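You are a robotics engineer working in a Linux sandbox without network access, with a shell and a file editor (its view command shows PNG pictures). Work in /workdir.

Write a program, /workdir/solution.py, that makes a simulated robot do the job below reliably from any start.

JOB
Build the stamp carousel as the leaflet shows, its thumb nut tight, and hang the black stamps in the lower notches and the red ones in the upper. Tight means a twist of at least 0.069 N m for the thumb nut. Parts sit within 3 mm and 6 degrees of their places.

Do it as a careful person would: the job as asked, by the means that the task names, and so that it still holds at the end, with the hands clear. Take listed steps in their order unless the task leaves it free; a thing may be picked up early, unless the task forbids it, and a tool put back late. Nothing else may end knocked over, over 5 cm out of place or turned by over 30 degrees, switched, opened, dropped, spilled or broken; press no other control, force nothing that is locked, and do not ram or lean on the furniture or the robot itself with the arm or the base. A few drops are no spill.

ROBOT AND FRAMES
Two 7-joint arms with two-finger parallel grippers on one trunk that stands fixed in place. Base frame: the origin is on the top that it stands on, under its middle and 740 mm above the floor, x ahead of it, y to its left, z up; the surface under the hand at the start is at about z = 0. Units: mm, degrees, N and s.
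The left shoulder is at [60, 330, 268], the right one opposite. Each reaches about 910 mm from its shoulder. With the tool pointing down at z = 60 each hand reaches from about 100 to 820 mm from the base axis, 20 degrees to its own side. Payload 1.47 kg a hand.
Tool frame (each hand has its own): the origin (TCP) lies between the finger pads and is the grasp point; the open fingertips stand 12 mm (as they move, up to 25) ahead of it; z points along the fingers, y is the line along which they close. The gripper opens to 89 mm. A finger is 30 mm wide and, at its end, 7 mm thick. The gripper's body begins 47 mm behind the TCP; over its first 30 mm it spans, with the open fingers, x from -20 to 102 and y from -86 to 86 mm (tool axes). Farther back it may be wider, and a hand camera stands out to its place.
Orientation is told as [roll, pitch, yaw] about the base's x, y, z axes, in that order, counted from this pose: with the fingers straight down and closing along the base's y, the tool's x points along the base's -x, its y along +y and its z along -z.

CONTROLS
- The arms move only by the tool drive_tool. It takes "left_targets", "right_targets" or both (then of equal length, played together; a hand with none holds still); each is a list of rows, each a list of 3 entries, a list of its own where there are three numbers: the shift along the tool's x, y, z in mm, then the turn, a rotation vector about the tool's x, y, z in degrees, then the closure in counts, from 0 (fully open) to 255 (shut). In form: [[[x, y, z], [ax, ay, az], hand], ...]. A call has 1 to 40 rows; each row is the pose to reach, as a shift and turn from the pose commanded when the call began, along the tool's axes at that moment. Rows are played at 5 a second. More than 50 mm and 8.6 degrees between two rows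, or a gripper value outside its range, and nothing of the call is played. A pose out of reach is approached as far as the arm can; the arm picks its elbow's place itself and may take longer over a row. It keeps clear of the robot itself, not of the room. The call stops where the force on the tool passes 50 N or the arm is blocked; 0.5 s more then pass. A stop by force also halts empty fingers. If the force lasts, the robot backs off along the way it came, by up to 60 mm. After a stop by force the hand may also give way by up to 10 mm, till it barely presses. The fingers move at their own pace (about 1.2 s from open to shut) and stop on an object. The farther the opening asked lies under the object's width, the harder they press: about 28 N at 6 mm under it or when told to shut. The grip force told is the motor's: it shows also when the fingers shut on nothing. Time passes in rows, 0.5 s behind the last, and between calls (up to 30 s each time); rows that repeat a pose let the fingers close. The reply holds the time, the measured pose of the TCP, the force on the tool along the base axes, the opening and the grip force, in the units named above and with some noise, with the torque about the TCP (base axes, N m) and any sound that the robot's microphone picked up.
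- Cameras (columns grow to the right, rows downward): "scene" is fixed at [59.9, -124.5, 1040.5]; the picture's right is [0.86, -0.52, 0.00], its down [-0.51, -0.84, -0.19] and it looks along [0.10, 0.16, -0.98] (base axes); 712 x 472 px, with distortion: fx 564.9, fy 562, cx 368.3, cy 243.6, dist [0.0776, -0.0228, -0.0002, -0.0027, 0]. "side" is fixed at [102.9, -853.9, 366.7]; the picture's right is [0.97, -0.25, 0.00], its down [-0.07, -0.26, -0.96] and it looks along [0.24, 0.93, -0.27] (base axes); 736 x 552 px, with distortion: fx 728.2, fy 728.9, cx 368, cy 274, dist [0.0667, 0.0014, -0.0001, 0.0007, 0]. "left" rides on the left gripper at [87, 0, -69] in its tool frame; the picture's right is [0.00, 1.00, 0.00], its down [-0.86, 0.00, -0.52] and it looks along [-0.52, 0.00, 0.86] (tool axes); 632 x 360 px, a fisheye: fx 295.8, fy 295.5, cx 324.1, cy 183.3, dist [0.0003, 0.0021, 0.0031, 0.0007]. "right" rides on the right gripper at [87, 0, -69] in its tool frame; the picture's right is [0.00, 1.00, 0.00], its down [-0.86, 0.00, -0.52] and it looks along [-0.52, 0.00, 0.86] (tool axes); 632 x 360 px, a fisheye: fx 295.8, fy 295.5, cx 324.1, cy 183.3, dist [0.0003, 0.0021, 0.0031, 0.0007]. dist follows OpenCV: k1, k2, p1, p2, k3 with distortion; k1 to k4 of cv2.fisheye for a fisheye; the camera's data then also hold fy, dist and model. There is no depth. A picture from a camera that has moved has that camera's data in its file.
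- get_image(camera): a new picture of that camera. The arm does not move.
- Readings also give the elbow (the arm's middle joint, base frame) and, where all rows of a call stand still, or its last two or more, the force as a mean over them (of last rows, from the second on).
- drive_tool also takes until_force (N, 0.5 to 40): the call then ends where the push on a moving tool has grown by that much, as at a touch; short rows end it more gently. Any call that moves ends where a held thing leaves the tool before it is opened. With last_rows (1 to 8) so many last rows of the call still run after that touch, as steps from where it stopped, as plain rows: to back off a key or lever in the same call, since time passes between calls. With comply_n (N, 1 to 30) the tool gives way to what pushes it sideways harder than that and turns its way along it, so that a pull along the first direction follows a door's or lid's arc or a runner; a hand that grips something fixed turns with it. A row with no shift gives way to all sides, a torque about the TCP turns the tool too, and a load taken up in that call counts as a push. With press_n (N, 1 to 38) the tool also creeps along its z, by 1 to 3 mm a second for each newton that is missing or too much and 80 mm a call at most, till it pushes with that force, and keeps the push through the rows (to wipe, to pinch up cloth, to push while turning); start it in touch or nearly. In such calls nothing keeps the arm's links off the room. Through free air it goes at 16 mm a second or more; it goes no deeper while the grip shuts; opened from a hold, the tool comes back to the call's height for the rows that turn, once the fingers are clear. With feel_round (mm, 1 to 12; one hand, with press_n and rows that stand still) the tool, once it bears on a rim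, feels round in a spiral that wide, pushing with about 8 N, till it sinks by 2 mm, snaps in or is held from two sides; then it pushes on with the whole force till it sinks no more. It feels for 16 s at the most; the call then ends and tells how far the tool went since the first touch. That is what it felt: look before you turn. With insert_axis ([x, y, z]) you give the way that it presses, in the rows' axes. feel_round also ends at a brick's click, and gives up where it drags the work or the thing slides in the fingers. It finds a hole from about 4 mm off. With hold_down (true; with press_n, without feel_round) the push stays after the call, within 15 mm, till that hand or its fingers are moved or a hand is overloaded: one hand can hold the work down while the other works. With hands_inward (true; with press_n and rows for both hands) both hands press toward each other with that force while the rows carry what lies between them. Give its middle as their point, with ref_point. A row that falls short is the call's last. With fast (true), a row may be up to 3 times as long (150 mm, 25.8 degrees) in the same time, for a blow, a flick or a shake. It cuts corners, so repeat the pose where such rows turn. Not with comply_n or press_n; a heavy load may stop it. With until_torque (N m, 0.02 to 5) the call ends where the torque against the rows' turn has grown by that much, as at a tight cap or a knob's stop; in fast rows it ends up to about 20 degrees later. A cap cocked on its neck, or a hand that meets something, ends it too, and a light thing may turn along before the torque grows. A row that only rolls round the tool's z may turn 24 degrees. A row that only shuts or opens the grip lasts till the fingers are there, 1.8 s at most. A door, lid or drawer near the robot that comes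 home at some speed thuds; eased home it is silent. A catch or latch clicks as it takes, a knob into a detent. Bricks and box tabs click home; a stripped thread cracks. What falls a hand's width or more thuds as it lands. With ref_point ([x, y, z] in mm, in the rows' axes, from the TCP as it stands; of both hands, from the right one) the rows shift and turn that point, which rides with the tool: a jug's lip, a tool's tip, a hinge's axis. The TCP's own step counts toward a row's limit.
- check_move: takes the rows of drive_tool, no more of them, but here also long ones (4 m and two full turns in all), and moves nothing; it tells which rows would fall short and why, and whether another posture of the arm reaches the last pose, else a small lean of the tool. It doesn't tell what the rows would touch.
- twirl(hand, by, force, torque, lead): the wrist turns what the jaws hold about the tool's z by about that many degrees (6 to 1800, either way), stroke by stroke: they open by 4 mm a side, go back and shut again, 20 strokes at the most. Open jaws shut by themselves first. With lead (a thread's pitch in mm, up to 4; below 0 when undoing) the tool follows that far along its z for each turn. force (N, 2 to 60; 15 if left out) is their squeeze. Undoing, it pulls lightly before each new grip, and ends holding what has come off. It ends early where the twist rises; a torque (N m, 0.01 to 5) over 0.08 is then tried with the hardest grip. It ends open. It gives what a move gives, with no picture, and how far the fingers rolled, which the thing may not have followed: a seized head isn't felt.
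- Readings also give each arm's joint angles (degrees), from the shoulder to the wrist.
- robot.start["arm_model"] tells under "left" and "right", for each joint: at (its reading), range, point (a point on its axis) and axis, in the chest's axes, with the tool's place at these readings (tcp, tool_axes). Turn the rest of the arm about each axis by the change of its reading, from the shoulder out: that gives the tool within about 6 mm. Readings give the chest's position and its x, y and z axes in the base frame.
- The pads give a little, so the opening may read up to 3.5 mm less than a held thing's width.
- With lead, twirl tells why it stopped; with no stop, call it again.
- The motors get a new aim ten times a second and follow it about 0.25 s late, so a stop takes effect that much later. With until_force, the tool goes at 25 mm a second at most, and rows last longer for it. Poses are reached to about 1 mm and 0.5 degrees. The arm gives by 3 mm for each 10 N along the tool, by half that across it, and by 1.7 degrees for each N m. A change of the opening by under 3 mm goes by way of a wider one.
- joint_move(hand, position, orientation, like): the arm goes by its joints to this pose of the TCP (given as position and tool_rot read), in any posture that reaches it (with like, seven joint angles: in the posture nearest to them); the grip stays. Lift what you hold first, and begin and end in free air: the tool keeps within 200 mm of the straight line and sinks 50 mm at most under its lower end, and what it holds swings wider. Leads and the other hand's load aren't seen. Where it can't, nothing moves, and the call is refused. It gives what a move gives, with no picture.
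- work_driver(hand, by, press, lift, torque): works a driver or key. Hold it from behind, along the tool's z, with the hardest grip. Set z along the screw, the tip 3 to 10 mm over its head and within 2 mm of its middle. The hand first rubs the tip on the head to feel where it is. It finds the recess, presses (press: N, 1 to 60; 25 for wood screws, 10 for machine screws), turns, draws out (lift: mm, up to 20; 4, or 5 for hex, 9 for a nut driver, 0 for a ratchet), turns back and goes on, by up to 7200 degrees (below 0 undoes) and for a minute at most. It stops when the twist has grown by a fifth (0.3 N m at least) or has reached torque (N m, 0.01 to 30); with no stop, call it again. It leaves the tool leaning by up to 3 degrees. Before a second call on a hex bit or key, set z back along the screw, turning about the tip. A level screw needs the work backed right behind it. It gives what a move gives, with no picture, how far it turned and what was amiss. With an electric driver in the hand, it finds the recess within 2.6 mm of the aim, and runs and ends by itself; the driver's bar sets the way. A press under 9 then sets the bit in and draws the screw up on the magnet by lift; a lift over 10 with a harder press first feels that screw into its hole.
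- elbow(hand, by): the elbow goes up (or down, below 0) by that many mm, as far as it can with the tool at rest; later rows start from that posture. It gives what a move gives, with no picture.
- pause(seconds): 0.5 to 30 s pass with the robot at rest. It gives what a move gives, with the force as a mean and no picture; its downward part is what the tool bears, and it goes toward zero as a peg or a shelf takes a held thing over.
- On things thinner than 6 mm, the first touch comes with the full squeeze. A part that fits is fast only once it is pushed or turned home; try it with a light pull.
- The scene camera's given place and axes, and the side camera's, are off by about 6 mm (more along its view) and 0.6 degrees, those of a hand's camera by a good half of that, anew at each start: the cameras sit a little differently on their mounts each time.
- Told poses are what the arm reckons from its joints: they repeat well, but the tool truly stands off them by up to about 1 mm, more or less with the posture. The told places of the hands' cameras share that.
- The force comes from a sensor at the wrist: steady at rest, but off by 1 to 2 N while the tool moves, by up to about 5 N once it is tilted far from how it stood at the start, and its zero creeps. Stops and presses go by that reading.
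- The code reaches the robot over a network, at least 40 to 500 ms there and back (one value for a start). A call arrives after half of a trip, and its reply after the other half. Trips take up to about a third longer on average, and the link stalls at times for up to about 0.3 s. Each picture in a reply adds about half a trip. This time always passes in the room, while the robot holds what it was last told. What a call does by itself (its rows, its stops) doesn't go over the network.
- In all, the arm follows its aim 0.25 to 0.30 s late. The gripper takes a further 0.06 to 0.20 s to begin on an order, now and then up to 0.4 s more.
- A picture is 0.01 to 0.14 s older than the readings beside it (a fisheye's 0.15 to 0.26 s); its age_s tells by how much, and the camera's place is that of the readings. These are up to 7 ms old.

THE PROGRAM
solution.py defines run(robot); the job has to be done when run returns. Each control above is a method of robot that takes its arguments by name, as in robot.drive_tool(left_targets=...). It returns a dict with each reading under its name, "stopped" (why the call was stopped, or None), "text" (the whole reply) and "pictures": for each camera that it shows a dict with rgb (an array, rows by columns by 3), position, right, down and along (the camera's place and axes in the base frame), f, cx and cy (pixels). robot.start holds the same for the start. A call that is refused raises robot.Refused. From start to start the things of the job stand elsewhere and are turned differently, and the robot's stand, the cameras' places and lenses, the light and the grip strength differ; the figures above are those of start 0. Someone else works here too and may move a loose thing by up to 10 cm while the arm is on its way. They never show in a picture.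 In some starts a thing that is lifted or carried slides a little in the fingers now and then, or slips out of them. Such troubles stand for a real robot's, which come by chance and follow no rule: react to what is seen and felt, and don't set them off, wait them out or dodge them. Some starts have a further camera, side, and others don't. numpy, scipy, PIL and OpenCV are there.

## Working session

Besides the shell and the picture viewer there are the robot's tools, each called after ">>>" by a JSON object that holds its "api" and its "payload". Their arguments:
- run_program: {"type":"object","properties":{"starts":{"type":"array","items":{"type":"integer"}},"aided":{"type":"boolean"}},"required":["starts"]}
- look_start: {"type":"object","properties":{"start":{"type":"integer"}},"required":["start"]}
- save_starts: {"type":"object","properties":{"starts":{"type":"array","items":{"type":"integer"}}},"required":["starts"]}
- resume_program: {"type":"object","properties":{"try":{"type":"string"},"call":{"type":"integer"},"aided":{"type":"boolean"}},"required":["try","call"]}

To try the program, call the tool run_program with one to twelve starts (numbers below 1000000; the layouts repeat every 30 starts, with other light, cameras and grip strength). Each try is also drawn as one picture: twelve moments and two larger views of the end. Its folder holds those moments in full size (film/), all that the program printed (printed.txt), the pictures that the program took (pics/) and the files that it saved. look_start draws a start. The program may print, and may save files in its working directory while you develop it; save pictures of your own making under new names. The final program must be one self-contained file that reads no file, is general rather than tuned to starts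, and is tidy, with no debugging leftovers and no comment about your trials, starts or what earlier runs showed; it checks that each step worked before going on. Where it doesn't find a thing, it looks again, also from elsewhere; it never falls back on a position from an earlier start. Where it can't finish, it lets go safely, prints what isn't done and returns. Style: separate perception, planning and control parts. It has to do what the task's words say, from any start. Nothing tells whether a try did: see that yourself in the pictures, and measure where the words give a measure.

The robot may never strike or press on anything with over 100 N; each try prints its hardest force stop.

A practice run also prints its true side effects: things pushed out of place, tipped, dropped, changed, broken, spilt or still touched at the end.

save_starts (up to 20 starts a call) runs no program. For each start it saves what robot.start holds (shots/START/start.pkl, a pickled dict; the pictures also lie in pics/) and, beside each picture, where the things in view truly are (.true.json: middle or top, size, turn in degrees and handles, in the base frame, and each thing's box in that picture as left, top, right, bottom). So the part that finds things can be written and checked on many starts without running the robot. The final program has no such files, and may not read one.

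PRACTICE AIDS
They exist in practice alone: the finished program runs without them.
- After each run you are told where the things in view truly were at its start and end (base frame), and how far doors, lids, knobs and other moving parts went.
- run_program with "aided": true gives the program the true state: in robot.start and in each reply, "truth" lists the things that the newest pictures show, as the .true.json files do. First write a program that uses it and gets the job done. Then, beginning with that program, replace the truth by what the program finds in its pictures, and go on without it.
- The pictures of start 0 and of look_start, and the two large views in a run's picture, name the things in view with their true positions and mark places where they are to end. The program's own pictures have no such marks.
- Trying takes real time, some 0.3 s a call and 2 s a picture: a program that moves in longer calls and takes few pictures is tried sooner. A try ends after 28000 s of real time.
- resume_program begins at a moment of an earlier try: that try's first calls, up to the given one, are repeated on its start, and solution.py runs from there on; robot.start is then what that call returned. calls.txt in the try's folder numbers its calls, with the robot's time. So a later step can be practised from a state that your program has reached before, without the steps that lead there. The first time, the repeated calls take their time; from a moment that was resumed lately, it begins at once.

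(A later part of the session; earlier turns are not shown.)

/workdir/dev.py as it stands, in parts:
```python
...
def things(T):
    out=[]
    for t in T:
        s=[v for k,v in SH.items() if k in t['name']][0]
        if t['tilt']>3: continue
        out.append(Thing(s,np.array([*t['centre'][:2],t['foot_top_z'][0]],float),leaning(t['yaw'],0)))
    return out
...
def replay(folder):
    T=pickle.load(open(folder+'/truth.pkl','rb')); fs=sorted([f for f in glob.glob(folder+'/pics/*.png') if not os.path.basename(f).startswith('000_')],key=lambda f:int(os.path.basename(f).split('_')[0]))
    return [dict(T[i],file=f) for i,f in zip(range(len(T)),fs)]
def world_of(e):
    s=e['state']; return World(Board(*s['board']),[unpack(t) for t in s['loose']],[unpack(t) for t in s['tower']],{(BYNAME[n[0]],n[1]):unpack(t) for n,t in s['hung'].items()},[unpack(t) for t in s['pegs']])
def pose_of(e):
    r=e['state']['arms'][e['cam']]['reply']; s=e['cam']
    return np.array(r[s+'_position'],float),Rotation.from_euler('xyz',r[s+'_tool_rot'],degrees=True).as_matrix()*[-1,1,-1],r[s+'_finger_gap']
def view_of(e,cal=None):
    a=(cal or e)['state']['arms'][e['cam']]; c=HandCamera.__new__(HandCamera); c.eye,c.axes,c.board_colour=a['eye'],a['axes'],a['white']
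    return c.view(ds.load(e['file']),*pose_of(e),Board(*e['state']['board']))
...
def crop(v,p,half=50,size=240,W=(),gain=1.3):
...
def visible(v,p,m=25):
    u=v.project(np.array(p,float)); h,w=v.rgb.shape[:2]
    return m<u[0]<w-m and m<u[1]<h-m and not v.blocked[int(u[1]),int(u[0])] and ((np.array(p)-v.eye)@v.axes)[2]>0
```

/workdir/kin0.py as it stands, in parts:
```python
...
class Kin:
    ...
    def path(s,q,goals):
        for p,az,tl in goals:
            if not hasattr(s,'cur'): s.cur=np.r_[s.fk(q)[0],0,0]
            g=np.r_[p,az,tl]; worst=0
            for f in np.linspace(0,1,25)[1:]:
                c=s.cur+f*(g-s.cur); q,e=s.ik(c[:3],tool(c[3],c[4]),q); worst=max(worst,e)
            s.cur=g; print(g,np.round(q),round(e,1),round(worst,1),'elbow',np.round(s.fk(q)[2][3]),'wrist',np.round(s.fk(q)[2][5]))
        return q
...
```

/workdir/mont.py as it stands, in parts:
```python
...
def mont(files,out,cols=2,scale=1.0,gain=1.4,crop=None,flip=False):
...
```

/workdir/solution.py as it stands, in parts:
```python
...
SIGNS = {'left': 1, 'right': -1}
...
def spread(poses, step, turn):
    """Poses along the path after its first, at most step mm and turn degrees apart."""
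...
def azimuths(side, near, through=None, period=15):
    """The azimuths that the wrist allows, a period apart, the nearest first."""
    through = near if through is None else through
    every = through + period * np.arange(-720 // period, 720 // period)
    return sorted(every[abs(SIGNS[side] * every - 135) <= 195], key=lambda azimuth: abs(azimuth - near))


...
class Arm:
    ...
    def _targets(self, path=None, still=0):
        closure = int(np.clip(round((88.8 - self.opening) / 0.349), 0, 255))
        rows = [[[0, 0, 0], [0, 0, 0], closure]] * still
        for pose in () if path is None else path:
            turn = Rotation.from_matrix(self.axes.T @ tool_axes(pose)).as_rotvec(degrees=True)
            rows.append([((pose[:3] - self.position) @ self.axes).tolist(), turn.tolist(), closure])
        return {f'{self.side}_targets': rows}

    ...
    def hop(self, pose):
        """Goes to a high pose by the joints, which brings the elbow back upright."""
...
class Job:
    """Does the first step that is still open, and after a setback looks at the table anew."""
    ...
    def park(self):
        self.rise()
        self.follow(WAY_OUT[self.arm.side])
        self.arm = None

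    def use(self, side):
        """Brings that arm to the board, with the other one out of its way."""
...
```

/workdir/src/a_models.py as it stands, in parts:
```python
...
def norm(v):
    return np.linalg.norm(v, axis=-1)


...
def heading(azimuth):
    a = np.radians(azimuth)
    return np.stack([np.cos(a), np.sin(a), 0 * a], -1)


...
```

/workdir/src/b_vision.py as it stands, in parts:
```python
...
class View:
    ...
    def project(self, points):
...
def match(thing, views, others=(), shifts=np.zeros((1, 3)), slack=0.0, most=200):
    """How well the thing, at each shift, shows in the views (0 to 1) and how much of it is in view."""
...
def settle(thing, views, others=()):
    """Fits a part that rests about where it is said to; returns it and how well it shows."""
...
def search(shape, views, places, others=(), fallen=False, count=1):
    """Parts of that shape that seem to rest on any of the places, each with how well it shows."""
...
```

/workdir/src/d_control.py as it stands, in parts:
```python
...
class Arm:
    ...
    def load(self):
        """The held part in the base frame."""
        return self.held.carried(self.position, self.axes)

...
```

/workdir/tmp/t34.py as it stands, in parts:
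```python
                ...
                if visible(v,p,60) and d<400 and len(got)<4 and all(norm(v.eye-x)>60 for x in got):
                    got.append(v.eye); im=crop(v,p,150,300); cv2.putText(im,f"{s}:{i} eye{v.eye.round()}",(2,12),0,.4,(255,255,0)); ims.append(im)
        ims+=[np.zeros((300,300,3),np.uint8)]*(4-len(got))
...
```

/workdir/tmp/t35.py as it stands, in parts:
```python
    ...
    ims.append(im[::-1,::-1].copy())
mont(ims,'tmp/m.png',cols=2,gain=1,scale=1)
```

```bash
cd /workdir && for s in 10 12; do echo "=== $s"; n=$(grep -n "did not get where" runs/025_start$s/log.txt | head -1 | cut -d: -f1); sed -n "$((n-16)),$((n+7))p" runs/025_start$s/log.txt | grep -v -E "IMAGE|score" | cut -c1-330; done
```

```text
=== 10
733 1193.6 r drive until_force=5 406.8,-195.5,40.3,-210.1,39.4 F -1.2,-0.8,2.2 Tz -0.11 g 45.1 q 13,24,-5,121,27,70,20 
  # confirm black e=0.4,0.5,0.1 l97/97
736 1196.2 r drive until_force=5 406.0,-195.4,39.1,-209.9,40.0 F -0.6,-0.8,0.3 Tz -0.07 g 45.1 q 12,25,-5,121,27,71,20 STOP
737 1197.1 r drive until_force=5 407.9,-196.2,40.3,-210.0,39.8 F -1.5,-1.1,0.9 Tz -0.14 g 45.1 q 12,25,-5,121,27,70,20 
738 1199.0 r drive 408.0,-196.2,40.4,-210.1,40.0 F -1.4,-0.7,1.1 Tz -0.1 g 23.5 q 12,25,-5,121,27,71,20 
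739 1200.3 r drive 407.4,-196.4,80.3,-210.1,40.4 F -0.3,-1.2,-0.3 Tz -0.09 g 23.5 q 12,20,-5,120,25,76,23 
741 1205.3 r drive 362.6,-181.2,105.7,-179.9,-57.0 F 0.0,0.7,0.1 Tz -0.08 g 23.5 q 33,-22,8,173,-119,36,152 
742 1207.9 r drive until_force=3 362.7,-180.2,67.2,-179.8,-57.1 F -0.1,0.6,0.0 Tz -0.06 g 23.5 q 35,-9,9,171,-126,44,164 STOP
743 1209.0 r drive until_force=3 362.8,-180.6,67.2,-180.2,-56.8 F -0.7,0.7,0.8 Tz -0.05 g 23.5 q 34,-9,9,171,-126,44,164 STOP
744 1210.7 r drive 362.8,-181.8,67.2,-180.2,-56.8 F 0.0,0.5,-0.3 Tz -0.04 g 44.9 q 34,-9,9,171,-126,44,164 
745 1212.0 r drive 316.6,-181.2,97.1,-180.4,-56.4 F 0.1,0.6,0.2 Tz -0.06 g 44.9 q 39,-29,13,180,-105,37,149 
746 check NO right hand would fall short: row 1, 2 (row 1: joint 4 at its end (1 is at the shoulder); short by 95.0 mm and 0.0 degrees; another posture of the arm reaches the last pose)
747 1213.0 r drive 314.1,-183.5,107.9,-180.3,-56.4 F 0.1,0.8,-0.1 Tz -0.08 g 44.9 q 32,-36,20,181,-100,30,144  right hand out of reach, approached as far as the arm can: row 1 (row 1: joint 4 at its end (1 is at the shoulder); short by 24.0 mm and 0.0 degrees)
Setback: the right hand did not get where it was sent.
749 1215.9 r drive 314.2,-183.4,107.9,-180.3,-56.4 F 0.2,0.6,-0.1 Tz -0.06 g 56.9 q 32,-36,20,181,-100,30,144 
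750 1216.8 r drive 314.2,-183.3,107.9,-180.3,-56.4 F 0.1,0.7,0.0 Tz -0.07 g 56.9 q 32,-36,20,181,-100,30,144  right hand out of reach, approached as far as the arm can: row 1 (row 1: joint 4 at its end (1 is at the shoulder); short by 18.0 mm and 0.0 degrees)
Setback: the right hand did not get where it was sent.
752 1219.7 r drive 314.2,-183.4,107.8,-180.3,-56.4 F 0.3,0.7,-0.1 Tz -0.07 g 68.9 q 32,-36,20,181,-100,30,144 
753 1220.6 r drive 314.2,-183.4,107.8,-180.3,-56.4 F -0.1,0.7,-0.3 Tz -0.07 g 68.9 q 32,-36,20,181,-100,30,144  right hand out of reach, approached as far as the arm can: row 1 (row 1: joint 4 at its end (1 is at the shoulder); short by 18.0 mm and 0.0 degrees)
Setback: the right hand did not get where it was sent.
755 1223.4 r drive 314.2,-183.4,107.8,-180.4,-56.4 F 0.0,0.7,0.0 Tz -0.06 g 80.9 q 32,-36,20,181,-100,30,144 
=== 12
  # confirm black e=-0.0,0.0,0.3 l96/97
651 1035.2 r drive until_force=5 346.0,166.9,38.0,-30.7,-54.7 F -0.9,0.4,0.0 Tz -0.02 g 44.8 q 32,49,14,89,44,70,-133 
652 1037.0 r drive 346.0,166.9,38.0,-30.7,-54.7 F -1.0,0.1,-0.1 Tz -0.06 g 23.6 q 32,49,14,89,44,70,-133 
653 1038.2 r drive 345.2,167.5,77.7,-30.6,-54.7 F -1.1,0.3,-0.6 Tz -0.04 g 23.6 q 31,45,15,90,44,72,-130 
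654 check NO right hand would fall short: row 8 (row 8: the arm would meet the other arm; short by 36.0 mm and 0.0 degrees; no clear posture reaches the last pose from here; it does with the tool turned by [-1.0, 
655 check NO right hand would fall short: row 10 (row 10: the arm would meet the other arm; short by 36.0 mm and 0.0 degrees; no clear posture reaches the last pose from here; it does with the tool turned by [-1.0
656 check NO right hand would fall short: row 10 (row 10: the arm would meet the other arm; short by 36.0 mm and 0.0 degrees; no clear posture reaches the last pose from here; it does with the tool turned by [-1.0
657 check NO right hand would fall short: row 8 (row 8: the arm would meet the other arm; short by 36.0 mm and 0.0 degrees; no clear posture reaches the last pose from here; it does with the tool turned by [-1.0, 
659 1042.7 r drive 330.8,209.0,110.8,-60.6,41.6 F 0.5,-0.2,-0.3 Tz -0.04 g 23.6 q 80,68,-16,36,-16,105,-49 
660 1045.3 r drive until_force=3 330.2,210.2,70.9,-60.6,41.2 F 0.0,0.0,0.8 Tz 0.0 g 23.6 q 80,69,-15,40,-16,100,-47 STOP
661 1046.3 r drive until_force=3 330.1,210.2,70.9,-60.6,41.3 F 0.3,-0.3,1.0 Tz -0.04 g 23.6 q 80,69,-15,40,-16,100,-47 STOP
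662 1048.0 r drive 330.9,210.1,70.9,-60.6,41.3 F 0.6,0.0,0.2 Tz -0.04 g 44.4 q 80,69,-15,40,-16,100,-47 
663 1048.8 r drive 328.7,212.3,75.0,-60.7,41.3 F 0.1,0.0,0.1 Tz 0.0 g 44.4 q 80,70,-15,37,-16,102,-47  right hand out of reach, approached as far as the arm can: row 1 (row 1: the arm would meet the other arm; short by 13.0 mm and 0.0 degrees)
Setback: the right hand did not get where it was sent.
665 1051.5 r drive 328.7,212.4,75.3,-60.7,41.3 F 0.5,0.3,0.1 Tz -0.04 g 56.4 q 80,70,-15,37,-16,102,-47 
666 1052.3 r drive 328.7,212.5,75.3,-60.7,41.3 F 0.5,0.5,0.0 Tz -0.05 g 56.4 q 80,70,-15,37,-16,102,-47  right hand out of reach, approached as far as the arm can: row 1 (row 1: the arm would meet the other arm; short by 18.0 mm and 0.0 degrees)
Setback: the right hand did not get where it was sent.
668 1055.0 r drive 328.7,212.4,75.3,-60.7,41.3 F 0.7,0.3,0.3 Tz -0.06 g 68.4 q 80,70,-15,37,-16,102,-47 
669 1055.8 r drive 328.7,212.4,75.3,-60.7,41.3 F 0.3,0.4,0.3 Tz -0.03 g 68.4 q 80,70,-15,37,-16,102,-47  right hand out of reach, approached as far as the arm can: row 1 (row 1: the arm would meet the other arm; short by 18.0 mm and 0.0 degrees)
Setback: the right hand did not get where it was sent.
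671 1058.5 r drive 328.7,212.4,75.2,-60.7,41.3 F 0.7,0.1,0.2 Tz -0.06 g 80.4 q 80,70,-15,37,-16,102,-47 
```

```bash
cd /workdir && for s in 4 8 22; do echo "=== $s"; grep -E "STOP" runs/025_start$s/log.txt | grep -v -E "left the tool|push on the tool has grown|twist" | sed 's/ q [-0-9,]*//' | cut -c1-260 | head -5; grep "# measure_car" runs/025_start$s/log.txt | tail -2 | cut -c1-200; done; python3 - <<'EOF'
import pickle,numpy as np
for s in (4,8,10,11,22):
    T=pickle.load(open(f'runs/025_start{s}/truth.pkl','rb')); last=None; print('==',s)
    for i,e in T.items():
        f=[t for t in e['truth'] or [] if 'foot' in t['name']]
        if f:
            c=np.r_[f[0]['centre'][:2],f[0]['yaw']]
            if last is not None and abs(c-last).max()>1.5: print(i,e['n'],e['tag'],last,'->',c)
            last=c
EOF
```

```text
=== 4
102 167.9 l drive until_force=4 303.6,-10.8,80.9,250.1,39.8 F -0.9,0.7,0.4 Tz 0.0 g 16.8 STOP
103 169.0 l drive until_force=4 303.5,-10.8,80.9,249.9,40.0 F -0.6,0.1,0.0 Tz 0.01 g 16.8 STOP
143 226.6 l drive until_force=4 302.0,-16.7,125.0,240.3,35.2 F -0.6,0.1,0.4 Tz 0.04 g 23.1 STOP
144 227.8 l drive until_force=4 301.9,-16.4,125.0,240.1,35.3 F -0.5,0.3,0.2 Tz 0.02 g 23.1 STOP
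184 281.4 l drive until_force=4 303.7,-10.7,244.0,250.4,40.2 F -0.3,-0.1,-0.5 Tz 0.01 g 17.7 STOP
  # measure_carousel foot e=0.2,-0.2,0.2 | large e=0.2,-0.2,-0.0 y-0.1 | small e=0.2,-0.2,-0.0 y-0.2
  # measure_carousel foot e=0.6,-1.0,0.2 | large e=0.6,-0.0,-0.0 y0.6 | small e=0.6,-0.0,-0.0 y0.3
=== 8
100 166.7 l drive until_force=4 287.7,-8.7,80.9,250.3,40.0 F -0.1,1.8,1.9 Tz -0.02 g 16.3 STOP
101 167.8 l drive until_force=4 287.9,-8.7,80.9,250.0,40.0 F 0.0,0.3,0.5 Tz 0.02 g 16.3 STOP
141 226.5 l drive until_force=4 286.3,-13.2,125.2,240.6,35.0 F 0.0,-0.3,0.0 Tz 0.02 g 23.3 STOP
142 227.7 l drive until_force=4 286.8,-13.7,125.1,240.6,35.0 F -0.3,0.1,0.5 Tz 0.01 g 23.3 STOP
183 285.8 l drive until_force=4 288.2,-8.0,164.1,250.1,40.1 F -0.1,0.3,0.4 Tz 0.0 g 16.3 STOP
  # measure_carousel foot e=0.1,-1.0,0.2 | large e=0.1,-1.0,0.0 y0.0 | small e=1.1,-1.0,0.0 y-0.1
  # measure_carousel foot e=-0.3,-0.9,0.2 | large e=0.7,-0.9,0.0 y-0.4 | small e=0.7,-1.9,0.0 y0.5
=== 22
134 190.8 l drive until_force=4 282.3,-6.0,242.6,249.7,39.9 F -0.3,0.7,0.1 Tz 0.02 g 16.8 STOP
135 191.8 l drive until_force=4 282.3,-6.0,242.6,249.7,39.9 F -0.2,0.7,0.1 Tz 0.01 g 16.8 STOP
139 210.7 l drive until_force=4 282.2,-5.7,80.0,249.9,40.1 F 0.2,0.3,0.9 Tz -0.01 g 16.8 STOP
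140 211.7 l drive until_force=4 282.0,-5.6,80.0,249.8,40.1 F 0.2,0.7,1.1 Tz -0.05 g 16.8 STOP
180 263.9 l drive until_force=4 279.5,-12.0,125.9,245.2,34.8 F -0.1,-0.5,0.1 Tz 0.02 g 22.3 STOP
  # measure_carousel foot e=0.4,-0.4,0.2 | large e=0.4,0.6,-0.0 y0.4 | small e=0.4,-0.4,-0.0 y0.3
  # measure_carousel foot e=0.2,-0.5,0.2 | large e=0.2,0.5,-0.0 y0.4 | small e=0.2,-0.5,-0.0 y0.3
== 4
== 8
171 1099 hang>fetch>rearrange>set_down>take_stock>take_stock>looks [284. -18. -87.] -> [279. -12. -79.]
== 10
53 344 recover>set_down>take_stock>take_stock>looks [290. -18. -89.] -> [288. -19. -89.]
69 431 tighten [288. -19. -89.] -> [288. -19. -80.]
== 11
27 170 stack>lower_onto_post>sight_load [300. -14. -90.] -> [302. -14. -91.]
28 186 recover>set_down>take_stock>take_stock>looks [302. -14. -91.] -> [303. -11. -91.]
== 22
215 1412 hang>fetch>rearrange>set_down>take_stock>take_stock>looks [279. -15. -91.] -> [282. -13. -88.]
```

```bash
cd /workdir && p(){ awk -v a=$2 -v b=$3 '$1==a||($1>a&&$1<b&&$1~/^[0-9]+$/){f=1} $1~/^[0-9]+$/&&$1>b{exit} f' runs/025_start$1/log.txt | grep -v -E "score|check NO" | sed 's/ q [-0-9,]*//' | cut -c1-200; }; echo 10; p 10 418 440; echo 8; p 8 1060 1099; echo 22; p 22 1385 1412
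```

```text
10
418 670.5 r drive 287.7,-19.0,241.5,-291.0,-0.5 F -0.1,0.0,-0.3 Tz 0.02 g 52.3 
419 675.8 r drive 287.9,-18.6,246.3,-109.9,-0.1 F 0.0,0.3,0.1 Tz 0.01 g 52.3 
421 IMAGE 67 tighten
  # sight_nut thumb e=-0.1,0.3,-0.1
422 678.1 r drive until_force=5 288.0,-18.5,243.4,-110.1,-0.0 F 0.0,-0.1,0.2 Tz 0.01 g 52.3 
423 744.5 r twirl by=1440 288.1,-18.3,238.2,-320.5,0.2 F -0.1,0.1,0.0 Tz 0.02 g 46.1  fingers rolled: 1110.0 strokes: 7
424 746.0 r drive 288.1,-18.3,238.2,-320.5,0.2 F -0.1,0.1,-0.1 Tz 0.01 g 52.1 
425 752.2 r drive 288.0,-18.7,242.6,-109.8,0.2 F 0.0,0.0,0.2 Tz 0.01 g 52.1 
427 IMAGE 68 tighten
  # sight_nut thumb e=-0.1,0.3,-0.0
428 754.5 r drive until_force=5 288.1,-18.8,239.5,-109.9,0.2 F 0.1,0.0,-0.1 Tz 0.02 g 52.1 
429 771.4 r twirl by=1440 287.0,-18.9,239.0,-208.9,0.0 F 0.0,-0.1,-0.1 Tz 0.01 g 46.1 STOP fingers rolled: 135.0 strokes: 3 stopped: the twist at the wrist rose to the torque asked for
431 IMAGE 69 tighten
  # sight_nut thumb e=-0.1,0.3,0.7
432 774.7 r drive 287.0,-18.9,239.0,-209.0,0.0 F 0.2,0.0,0.1 Tz 0.0 g 31.2 
434 777.2 r drive 287.0,-18.9,239.0,-211.4,0.0 F 0.5,0.2,-0.1 Tz 0.18 g 31.2 
435 778.5 r drive 287.0,-18.9,239.0,-213.7,0.0 F 0.6,0.1,-0.1 Tz 0.19 g 31.2 
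436 780.4 r drive 287.0,-18.9,238.9,-214.2,0.0 F 0.4,0.0,0.0 Tz 0.02 g 52.1 
437 781.8 r drive 287.5,-18.9,294.3,-214.2,-0.1 F 0.0,0.0,0.2 Tz 0.01 g 52.1 
439 782.9 r drive 287.2,-19.4,329.3,-214.2,-0.1 F 0.2,0.0,-0.3 Tz 0.02 g 52.1 
440 785.0 r drive 287.2,-19.2,329.4,-214.2,-0.1 F 0.1,0.0,0.1 Tz 0.01 g 88.8 
8
1060 joint_move REFUSED it found no way there; nothing moved
1062 joint_move REFUSED it found no way there; nothing moved
1064 joint_move REFUSED it found no way there; nothing moved
1066 joint_move REFUSED it found no way there; nothing moved
  > find TAKEN 0.60 371,-10,41 red s e=4.6,-0.3,-2.4 l0/11
  > find left  0.54 369,-10,41 red s e=2.7,0.0,-2.4 l0/11
  > find left  0.55 371,-10,41 red s e=4.8,-0.3,-2.4 l0/11
  > find left  0.59 369,-10,41 red s e=3.0,-0.1,-2.4 l0/11
  # take_stock red s e=4.6,-0.3,-2.4 l0/11
  > truth [('black', [82.0, -17.0, 15.0], 97, 117.0), ('red r', [366.0, -10.0, 43.0], 11, -46.0)]
  > choose red stamp 371,-10,41 lean 0 az 0 None
1068 1932.5 r joint 434.2,-3.6,329.8,-179.9,10.0 F 0.3,-1.3,-0.7 Tz -0.05 g 88.8 
1070 1933.7 r drive 433.1,-4.1,330.4,-179.9,10.0 F 0.2,-1.2,-0.6 Tz -0.05 g 88.8 
  > choose red stamp 371,-10,41 lean 0 az 0 az -180 tilt 25 h 56 open 89 MAKESHIFT way 63,6,6
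1071 1934.9 r drive 434.3,-4.8,279.9,-179.9,10.1 F -0.1,-0.9,-0.8 Tz -0.04 g 88.8 
1073 IMAGE 167 hang>fetch>rearrange>pick
  # confirm red s e=2.3,-0.1,-2.4 l0/11
1074 1939.1 r drive 432.6,-5.0,88.8,-180.1,24.8 F 0.1,-1.0,-0.6 Tz -0.07 g 88.8 
1076 IMAGE 168 hang>fetch>rearrange>pick
  # confirm red s e=1.8,-0.4,-2.4 l0/11
1077 1944.1 r drive until_force=5 368.6,-9.8,87.6,-180.1,24.9 F 0.4,-0.8,-0.4 Tz -0.07 g 88.8 
1079 IMAGE 169 hang>fetch>rearrange>pick
  # confirm red s e=3.3,-0.5,-2.4 l0/11
1080 1946.8 r drive until_force=5 369.3,-10.4,82.7,-180.1,25.3 F 0.2,-1.1,-0.7 Tz -0.07 g 88.8 
1082 IMAGE 170 hang>fetch>rearrange>pick
  # confirm red s e=3.3,-0.6,-2.4 l0/11
1083 1949.4 r drive until_force=5 369.2,-10.6,82.6,-180.2,24.8 F 0.3,-1.4,-1.0 Tz -0.1 g 88.8 
1084 1952.6 r drive 372.5,-10.1,84.5,-180.1,24.5 F 6.2,-0.6,0.4 Tz -0.13 g 24.0 
1085 1954.7 r drive 432.0,-4.9,88.4,-179.9,24.9 F 0.4,-1.2,-0.6 Tz -0.09 g 24.0 
1087 1957.7 r drive 308.7,179.0,124.5,-179.8,24.7 F 0.3,-1.4,-0.5 Tz -0.1 g 24.0 
1088 1960.4 r drive until_force=3 309.8,178.9,84.6,-179.8,24.9 F 0.1,-1.0,0.1 Tz -0.07 g 24.0 STOP
1089 1961.6 r drive until_force=3 310.3,178.5,84.5,-179.8,25.2 F -0.1,-1.6,0.1 Tz -0.08 g 24.0 STOP
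1090 1963.4 r drive 310.2,178.5,84.6,-179.8,24.8 F 0.1,-1.3,-0.6 Tz -0.1 g 44.4 
1091 1965.5 r drive 333.1,179.2,133.4,-179.8,25.1 F 0.3,-1.5,-0.5 Tz -0.11 g 44.4 
1093 1967.7 r drive 332.0,178.9,330.6,-179.9,24.8 F -0.2,-1.3,-0.3 Tz -0.11 g 44.4 
1094 1969.6 r drive 331.9,179.1,329.9,-179.9,24.9 F -0.2,-1.1,-0.6 Tz -0.09 g 88.8 
1095 1971.9 r joint 305.4,178.8,330.0,-109.8,-10.1 F 0.2,-0.8,-0.6 Tz -0.01 g 88.8 
1097 1974.1 r drive 305.6,178.0,289.7,-110.0,-10.1 F 0.0,-1.1,-0.3 Tz 0.0 g 88.8 
1099 IMAGE 171 hang>fetch>rearrange>set_down>take_stock>take_stock>looks
22
1385 1983.4 r drive 316.2,-230.2,330.1,-98.0,-10.1 F -0.4,-0.8,0.1 Tz -0.03 g 45.2  stops so far: 1, the hardest at 50 N
1386 1984.2 r drive 316.1,-230.0,330.1,-97.9,-9.8 F -0.5,-0.8,0.3 Tz -0.03 g 45.2  stops so far: 1, the hardest at 50 N
  > choose red stamp 316,-230,19 lean 90 az -98 az -98 tilt -48 h 56 open 45  way 0,0,40
1387 1985.8 r drive 316.6,-230.5,142.0,-97.9,-10.0 F -0.6,-0.7,0.1 Tz -0.03 g 45.2  stops so far: 1, the hardest at 50 N
1389 IMAGE 212 hang>fetch>rearrange>pick
  # confirm red s e=0.8,0.6,-1.3 l90/91
1390 1988.8 r drive 312.3,-259.2,76.5,-97.4,-48.5 F -0.4,-0.4,0.0 Tz -0.06 g 45.2  stops so far: 1, the hardest at 50 N
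1392 IMAGE 213 hang>fetch>rearrange>pick
  # confirm red s e=0.6,1.0,0.0 l90/91
1393 1992.2 r drive until_force=5 312.9,-259.4,37.4,-97.9,-48.5 F 0.1,-0.6,0.2 Tz -0.02 g 45.2  stops so far: 1, the hardest at 50 N
1395 IMAGE 214 hang>fetch>rearrange>pick
  # confirm red s e=0.5,1.0,0.3 l90/91
1396 1994.4 r drive until_force=5 311.7,-259.5,37.8,-98.0,-48.6 F -0.4,-0.9,0.2 Tz -0.07 g 45.2  stops so far: 1, the hardest at 50 N
1397 1996.2 r drive 311.8,-259.5,37.9,-98.0,-48.6 F -0.5,-0.8,0.3 Tz -0.09 g 23.5  stops so far: 1, the hardest at 50 N
1398 1997.4 r drive 311.9,-258.5,78.9,-98.1,-48.4 F -0.1,-0.6,-0.1 Tz -0.04 g 23.5  stops so far: 1, the hardest at 50 N
1400 2001.3 r drive 318.5,-244.5,109.7,-97.9,41.9 F -0.7,-0.9,-0.3 Tz 0.09 g 23.5  stops so far: 1, the hardest at 50 N
1401 2003.9 r drive until_force=3 317.6,-244.4,70.2,-98.0,41.9 F -0.8,-0.4,1.0 Tz 0.11 g 23.5 STOP stops so far: 1, the hardest at 50 N
1402 2004.9 r drive until_force=3 317.6,-244.2,70.2,-98.0,41.9 F -1.1,-0.5,0.9 Tz 0.12 g 23.5 STOP stops so far: 1, the hardest at 50 N
1403 2006.7 r drive 317.6,-244.3,70.2,-98.0,41.9 F -1.0,-0.8,-0.1 Tz 0.12 g 44.4  stops so far: 1, the hardest at 50 N
1404 2007.9 r drive 322.4,-209.9,111.1,-98.7,42.3 F 1.5,-3.9,-1.9 Tz -0.24 g 44.4  stops so far: 1, the hardest at 50 N
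1406 2009.8 r drive 323.5,-209.6,330.3,-98.2,41.7 F -0.6,-0.8,0.1 Tz 0.08 g 44.4  stops so far: 1, the hardest at 50 N
1407 2011.8 r drive 323.7,-209.5,330.2,-98.2,41.9 F -0.9,-0.7,-0.2 Tz 0.11 g 88.7  stops so far: 1, the hardest at 50 N
1408 2013.2 r joint 314.9,-261.9,329.5,-110.0,-9.9 F -0.8,-0.4,-0.2 Tz -0.03 g 88.7  stops so far: 1, the hardest at 50 N
1410 2014.9 r drive 315.5,-262.1,290.7,-110.1,-10.0 F -0.7,-0.7,0.1 Tz -0.02 g 88.7  stops so far: 1, the hardest at 50 N
1412 IMAGE 215 hang>fetch>rearrange>set_down>take_stock>take_stock>looks
```

```bash
cd /workdir && n=$(grep -n "hardest at 50" runs/025_start22/log.txt | head -1 | cut -d: -f1); sed -n "$((n-22)),$((n+8))p" runs/025_start22/log.txt | grep -v -E "score|check NO" | cut -c1-260; python3 - <<'EOF'
import pickle,numpy as np,glob
for f in sorted(glob.glob('runs/02[2-5]_start*/truth.pkl')):
    T=pickle.load(open(f,'rb')); T=list(T.values()) if isinstance(T,dict) else T
    try:
        tr=[e['truth'] if isinstance(e,dict) else e for e in T]
        f0=[t for x in tr if x for t in x if 'foot' in t['name']]
        ok=[x for x in tr if x and any('nut' in t['name'] and 205<t['centre'][2]<210.5 for t in x) and any('foot' in t['name'] for t in x)]
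        if len(ok)>6:
            x=ok[6]; n=[t for t in x if 'nut' in t['name']][0]; ft=[t for t in x if 'foot' in t['name']][0]
            print(f[5:16],'nut-foot',round((n['yaw']-ft['yaw']+180)%360-180),'foot turned',round(ft['yaw']-f0[0]['yaw']),end=' | ')
    except Exception as e: print(f,e)
EOF
```

```text
1304 1866.1 r drive 279.4,-68.6,330.2,-271.6,14.9 F -0.3,-1.0,-0.1 Tz -0.04 g 40.3 q 35,-37,6,136,15,71,128 
  > choose red stamp 429,-203,11 lean 92 az -94 None
1305 1868.2 r joint 428.9,-202.8,329.6,-273.8,10.2 F -0.5,-0.5,0.1 Tz -0.03 g 40.3 q 14,-20,-0,122,10,76,105 
1307 1870.9 r drive 429.4,-203.5,329.7,-273.8,10.2 F -0.7,-0.6,0.1 Tz -0.03 g 59.7 q 14,-20,-0,122,10,76,105 
1308 1871.7 r drive 428.4,-204.1,331.0,-274.2,9.6 F -0.6,-0.4,-0.2 Tz -0.02 g 59.7 q 14,-20,0,121,9,76,106 
  > choose red stamp 429,-203,11 lean 92 az -94 az -274 tilt 25 h 56 open 60 MAKESHIFT way 0,0,40
1309 1873.3 r drive 429.6,-202.3,133.6,-274.1,10.1 F -0.2,-0.9,-0.3 Tz -0.02 g 59.7 q 14,-9,1,144,15,42,98 
1311 IMAGE 200 hang>fetch>rearrange>pick
  # confirm red s e=0.7,0.8,-2.1 l92/91
1312 1875.6 r drive 427.1,-227.8,70.7,-274.0,25.4 F -0.3,-0.6,0.0 Tz -0.04 g 59.7 q 14,0,-7,148,46,36,62 
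1314 IMAGE 201 hang>fetch>rearrange>pick
  # confirm red s e=0.7,-0.1,-0.6 l91/91
1315 1879.0 r drive until_force=5 427.1,-229.6,33.4,-273.8,24.9 F -1.2,-0.8,3.4 Tz -0.04 g 60.0 q 14,7,-6,148,54,32,54 
1317 IMAGE 202 hang>fetch>rearrange>pick
  # confirm red s e=0.7,-0.0,-0.7 l91/91
1318 1881.1 r drive until_force=5 427.1,-229.8,33.4,-274.3,24.8 F -0.4,-2.6,3.0 Tz 0.01 g 59.7 q 14,7,-6,148,54,31,54 
1319 1882.4 r drive 428.3,-230.8,36.0,-274.2,24.7 F 2.3,-0.3,1.2 Tz -0.05 g 30.4 q 14,7,-6,147,52,33,56 STOP stops so far: 1, the hardest at 50 N stopped in row 1 (right hand): the force on the tool passed its limit at 50 N (the readings are from after the sto
1320 1883.6 r drive 427.4,-231.2,76.2,-274.2,24.7 F -0.4,-0.5,-0.2 Tz -0.05 g 0.0 q 13,-1,-7,149,44,36,64  stops so far: 1, the hardest at 50 N
Setback: the red stamp slipped out of the fingers.
1322 1886.7 r drive 427.4,-231.0,76.0,-274.1,24.7 F -0.4,-0.4,0.0 Tz -0.05 g 44.7 q 13,-1,-7,149,44,36,64  stops so far: 1, the hardest at 50 N
1323 1887.9 r drive 426.2,-254.1,126.7,-274.2,24.7 F -0.4,-0.6,0.5 Tz -0.05 g 44.7 q 10,-10,-9,148,34,45,70  stops so far: 1, the hardest at 50 N
1325 1889.8 r drive 425.2,-253.8,330.1,-274.1,24.6 F -0.5,-1.1,0.0 Tz -0.05 g 44.7 q 6,-24,-7,127,22,76,88  stops so far: 1, the hardest at 50 N
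1326 1891.6 r drive 425.5,-253.6,329.9,-274.1,24.7 F -0.3,-0.9,-0.3 Tz -0.04 g 88.4 q 6,-24,-7,127,22,76,88  stops so far: 1, the hardest at 50 N
1327 1895.4 r joint 427.3,-230.9,329.9,-110.1,-9.9 F -0.8,-0.8,0.3 Tz -0.03 g 88.4 q 11,-24,-1,125,9,74,-62  stops so far: 1, the hardest at 50 N
1329 1897.0 r drive 427.3,-231.0,290.1,-110.2,-9.9 F -0.7,-1.0,-0.2 Tz -0.02 g 88.7 q 11,-23,-1,131,9,67,-62  stops so far: 1, the hardest at 50 N
022_start10 nut-foot 121 foot turned 0 | 022_start22 nut-foot -155 foot turned -2 | 022_start6/ nut-foot 117 foot turned -1 | 022_start7/ nut-foot -8 foot turned -1 | 022_start8/ nut-foot 115 foot turned -1 | 022_start9/ nut-foot -5 foot turned 0 | 024_start1/ nut-foot -105 foot turned 1 | 024_start13 nut-foot -104 foot turned -1 | 024_start6/ nut-foot -104 foot turned -3 | 024_start7/ nut-foot -100 foot turned -1 | 025_start10 nut-foot 6 foot turned 9 | 025_start12 nut-foot -92 foot turned -4 | 025_start2/ nut-foot -96 foot turned -1 | 025_start22 nut-foot -96 foot turned 0 | 025_start3/ nut-foot -97 foot turned 0 | 025_start4/ nut-foot -93 foot turned -1 | 025_start8/ nut-foot -95 foot turned 0 | 
```

```bash
cd /workdir && for s in 2 3 4 8 11; do echo "== $s"; grep -E "> choose.*None" runs/025_start$s/log.txt | awk '{print $3,$5}' | sort | uniq -c | sort -rn | head -4 | tr '\n' ';'; echo; grep "check NO" runs/025_start$s/log.txt | sed -E 's/.*\(rows? [0-9, ]+: //; s/;.*//; s/[0-9]+\.[0-9]//g' | sort | uniq -c | sort -rn | head -5; grep -c REFUSED runs/025_start$s/log.txt; done; grep -E "^FAULT|> choose.*(lean [1-9]|None)|> find TAKEN|^Setback|^Stop|^Not done" runs/025_start4/log.txt | sed 's/\.0//g; s/  > //; s/ stamp//; s/Setback: /!/' | uniq -c | cut -c5-130 | tail -n +28 | head -24
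```

```text
== 2
     19 black 485,-33,14;      1 black 484,-32,15;      1 black 484,-32,14;      1 black 482,-33,16;
    114 the arm would meet the other arm
      8 the arm is stretched
      1 the arm would meet the robot's body
6
== 3
     18 red 406,-17,13;      1 black 399,-312,21;      1 black 397,-316,20;      1 black 396,-315,21;
     11 the arm would meet the other arm
      7 the arm would meet the robot's body
      6 the arm is stretched
      1 joint 4 at its end (1 is at the shoulder)
11
== 4
      3 black 67,-125,14;      1 black 68,-125,14;      1 black 309,226,22;      1 black 308,236,23;
     28 the arm would meet the robot's body
     20 the arm would meet the other arm
     17 the arm is stretched
      7 joint 7 at its end (1 is at the shoulder)
10
== 8
      2 red 309,65,19;      2 black 81,-18,12;      1 red 371,-10,41;      1 red 347,-267,18;
    607 the arm would meet the robot's body
    255 joint 4 at its end (1 is at the shoulder)
     22 the arm is stretched
     18 the arm would meet the other arm
33
== 11
    180 sleeve lean;
   1503 the arm would meet the robot's body
   1503 the arm would meet the other arm
     18 the arm is stretched
3009
  1 find TAKEN 0.85 301,174,41 black e=0.8,-0.9,-0.4
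  1 FAULT drop black hang>travel 4
  1 !the black slipped out of the fingers.
  1 find TAKEN 0.74 309,226,22 black e=0.4,0.1,-0.9 l98/97
  1 choose black 309,226,22 lean 98 az 81 None
  1 choose black 309,226,22 lean 98 az 81 az -279 tilt 0 h 56 open 45  way 0,0,40
  1 find TAKEN 0.76 307,236,23 black e=0.3,-0.4,-0.4 l99/97
  1 choose black 67,-125,14 lean 98 az -162 None
  1 choose black 67,-125,14 lean 98 az -162 az -162 tilt 25 h 6 open 45 MAKESHIFT way 0,0,40
  1 !the black is not where it was.
  1 find TAKEN 0.96 219,-193,41 red s e=0.1,-0.3,-0.4
  1 choose black 68,-125,14 lean 99 az -162 None
  1 choose black 68,-125,14 lean 99 az -162 az -162 tilt 25 h 6 open 45 MAKESHIFT way 0,0,40
  1 !the black is not where it was.
  1 choose black 67,-125,14 lean 99 az -162 None
  1 choose black 67,-125,14 lean 99 az -162 az -162 tilt 25 h 6 open 45 MAKESHIFT way 0,0,40
  1 !the black is not where it was.
  1 choose black 67,-125,14 lean 99 az -162 None
  1 choose black 67,-125,14 lean 99 az -162 az -162 tilt 25 h 6 open 45 MAKESHIFT way 0,0,40
  1 !the black is not where it was.
  1 choose black 308,236,23 lean 98 az -119 None
  1 choose black 308,236,23 lean 98 az -119 az -299 tilt 41 h 56 open 45  way 0,0,40
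 15 !the right hand did not get where it was sent.
  1 Stopping: too much went wrong.
```

```bash
cd /workdir && export OMP_NUM_THREADS=1 && cat > tmp/t36.py <<'EOF'
import sys; sys.path.insert(0,"."); from dev import *
ims=[]; got=[]
def ring(r,z,c=(0,0)): return np.array([*c,z])+r*heading(np.arange(0,360,10.))
def box(x0,x1,y0,y1,z): return np.array([(x,y,z) for x in np.linspace(x0,x1,12) for y in (y0,y1)]+[(x,y,z) for y in np.linspace(y0,y1,6) for x in (x0,x1)],float)
for s in (4,8,2):
    E=replay(f'runs/025_start{s}')
    for i,e in enumerate(E[8:],8):
        if norm(pose_of(e)[0][:2])>330 or any(norm(pose_of(e)[0]-x)<50 for x in got): continue
        v=view_of(e)
        if visible(v,(0,0,20),50) and visible(v,(0,0,130),20) and len(got)<12:
            got.append(pose_of(e)[0]); p=np.array([20,0,70.]); size=380; half=170
            im=crop(v,p,half,size,gain=1.8); u=v.project(p); r=max(12,int(half*v.focal[0]/norm(p-v.eye))); sc=size/(2*r)
            for P,c in ((ring(48,0),(0,255,0)),(ring(48,60),(255,255,0)),(box(-40,80,-28,28,118),(255,0,255))):
                for q in (v.project(P)-u)*sc+size/2: cv2.circle(im,tuple(int(x) for x in q),1,c,-1)
            cv2.putText(im,f"{s}:{i} eye{v.eye.round()}",(2,12),0,.4,(255,255,0)); ims.append(im)
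mont(ims,'tmp/m.png',cols=4,gain=1,scale=1); print(len(ims))
EOF
python3 tmp/t36.py
```

```text
12
```

View /workdir/tmp/m.png

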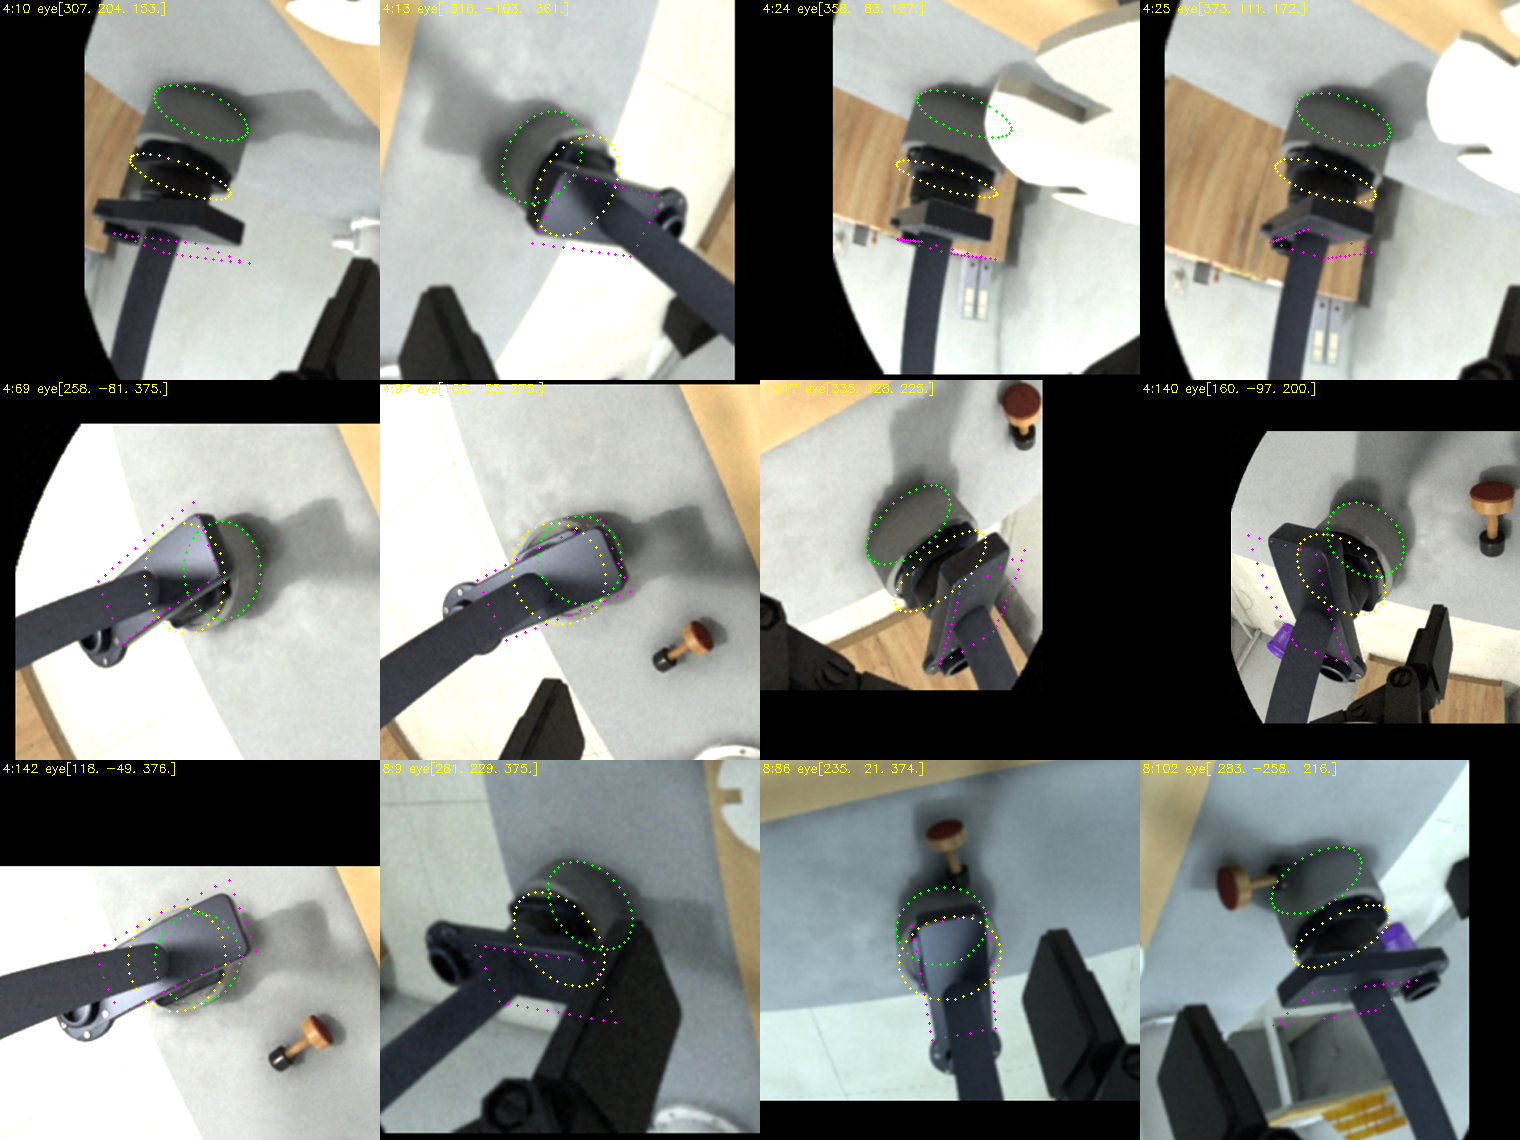

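```bash
cd /workdir && export OMP_NUM_THREADS=1 && cat > tmp/t37.py <<'EOF'
import sys,re; sys.path.insert(0,"."); from dev import *
ims=[]
for s in (2,3,4,8,22,14):
    L=open(f'runs/025_start{s}/log.txt').read().split('\n'); E=replay(f'runs/025_start{s}'); seen=[]
    for k,l in enumerate(L):
        if 'not where it was' in l:
            i=int([x for x in L[k-4:k] if 'IMAGE' in x][-1].split()[2]); ch=[x for x in L[:k] if '> choose' in x][-1]; p=np.array(re.search(r'(-?\d+),(-?\d+),(-?\d+)',ch).groups(),float)
            if any(norm(p-q)<8 for q in seen): continue
            seen.append(p); e=E[i]; w=world_of(e); t=min(w.loose,key=lambda t:norm(t.middle-p)); v=view_of(e); f,sc=settle(t,[v],w.things(t))
            tr=min(e['truth'],key=lambda x:norm(x['centre']-t.middle)); print(s,i,ch[10:],'score',round(sc,2),'moved',(f.middle-t.middle).round(1),'true off',(tr['centre']-t.middle).round(1),match(t,[v],w.things(t)))
            im=crop(v,t.middle,70,300,[f]); cv2.putText(im,f"{s}:{i}",(2,12),0,.4,(255,255,0)); ims.append(im)
mont(ims,'tmp/m.png',cols=4,gain=1,scale=1); print(len(ims))
EOF
python3 tmp/t37.py
```

```text
2 97  black stamp 482,-33,16 lean 101 az 77 az -283 tilt 25 h 6 open 45 MAKESHIFT way 0,0,40 score 0.37 moved [-0.1 -0.2 -0.1] true off [-0.7  0.3 -0.5] (array([0.36]), array([75.]))
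3 57  black stamp 365,-138,41 lean 0 az 0 az -180 tilt 15 h 56 open 45  way 0,0,40 score 0.03 moved [ 1.2 -0.5  0. ] true off [  6.1 -57.5   0.4] (array([0.04]), array([103.]))
4 68  black stamp 231,-148,41 lean 0 az 0 az -180 tilt 15 h 56 open 45  way 0,0,40 score 0.0 moved [ 1.  -0.6  0. ] true off [-28.   49.    0.4] (array([0.]), array([101.]))
4 141  black stamp 67,-125,14 lean 98 az -162 az -162 tilt 25 h 6 open 45 MAKESHIFT way 0,0,40 score 0.33 moved [-0.1 -0.4  0.3] true off [ 0.5 -0.3  0.6] (array([0.36]), array([72.]))
8 220  red stamp 304,77,20 lean 91 az -76 az -76 tilt 25 h 33 open 45 MAKESHIFT way -10,56,6 score 0.31 moved [ 0.5 -1.9  0.1] true off [-1.2  1.8  1.5] (array([0.42]), array([68.]))
8 231  red stamp 309,65,19 lean 88 az -52 az -82 tilt 25 h 6 open 45 MAKESHIFT way 23,62,6 score 0.62 moved [ 1.7 -6.8  0.4] true off [-0.2  1.8  1.4] (array([0.53]), array([66.]))
22 41  small disc 210,116,17 lean 0 az 0 az 255 tilt 5 h 13 open 45  way 0,0,40 score 0.06 moved [ 3.7 -3.6  0. ] true off [83.  -8.2  0. ] (array([0.]), array([139.]))
22 161  red stamp 360,-124,18 lean 92 az 88 az -272 tilt 25 h 56 open 45  way 0,0,40 score 0.37 moved [ 0.1 -0.   0.1] true off [-0.5 -0.5  0.3] (array([0.37]), array([71.]))
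14 90  small disc 300,-21,221 lean 20 az 155 az 155 tilt -15 h 13 open 45  way 0,0,40 score 0.09 moved [-2.1  2.2  1.2] true off [  1.4   0.4 -78.6] (array([0.04]), array([153.]))
9
```

View /workdir/tmp/m.png

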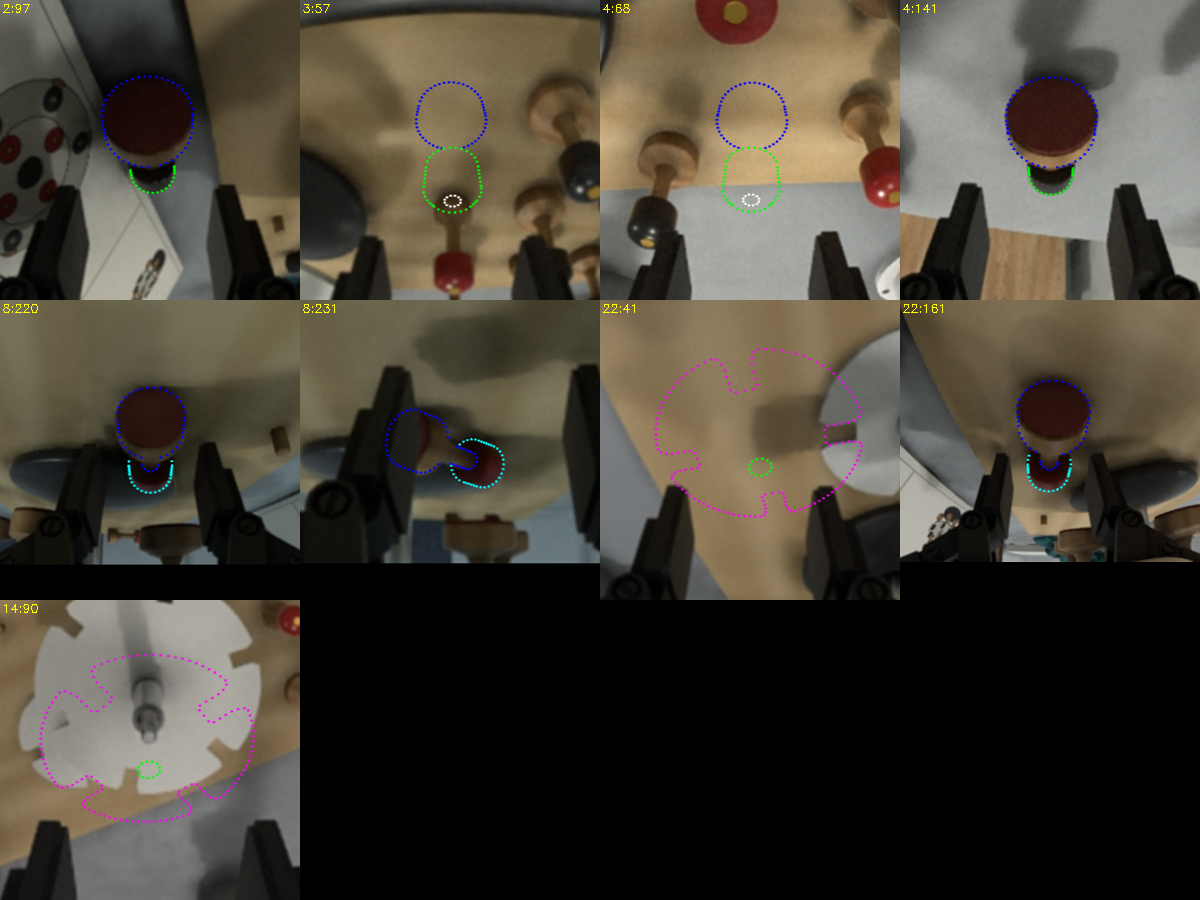

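```bash
cd /workdir
cat > tmp/exp_mast.py <<'EOF'
def run(robot):
    import re
    job=Job(robot)
    for side in ('right','left'):
        job.arm=job.arms[side]; job.park()
    out=open('log.txt','w',buffering=1)
    for side in ('right','left'):
      arm=job.use(side); sg=SIGNS[side]
      for phi in (0,45*sg,90*sg):
        for rel in (0,45,-45,90,-90,180):
            az=azimuths(side,sg*150,phi+180+rel,360)[0]
            ok=arm.hop(np.r_[(heading(phi*0.4)*260)[:2],330,az,0]); row=[]
            for z,tilt in ((330,0),(35,0),(35,25),(35,40),(35,-25),(35,-50)):
                P=[np.r_[(heading(phi*0.7)*220)[:2],z,az,tilt],np.r_[(heading(phi)*170)[:2],z,az,tilt],np.r_[(heading(phi)*30)[:2],z,az,tilt]]
                path=np.vstack([spread([arm.pose,*P[:2]],150,45),spread(P[1:],10.01,45)]); n=len(path)
                t=robot.check_move(**arm._targets(path))['text']; m=re.search(r'\(rows? (\d+): ([^;]*);',t)
                row.append('ok' if not m else f"{170-10*(int(m[1])-1-(n-14)) if int(m[1])>n-14 else '>170'}{'B' if 'body' in m[2] else 'O' if 'other' in m[2] else 'J'+m[2][6] if 'joint' in m[2] else m[2][:20]}")
            print(side,phi,'rel',rel,'az',az,ok,row,file=out)
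EOF
cat src/[a-e]_*.py tmp/exp_mast.py > solution.py
```

```text
(no output)
```

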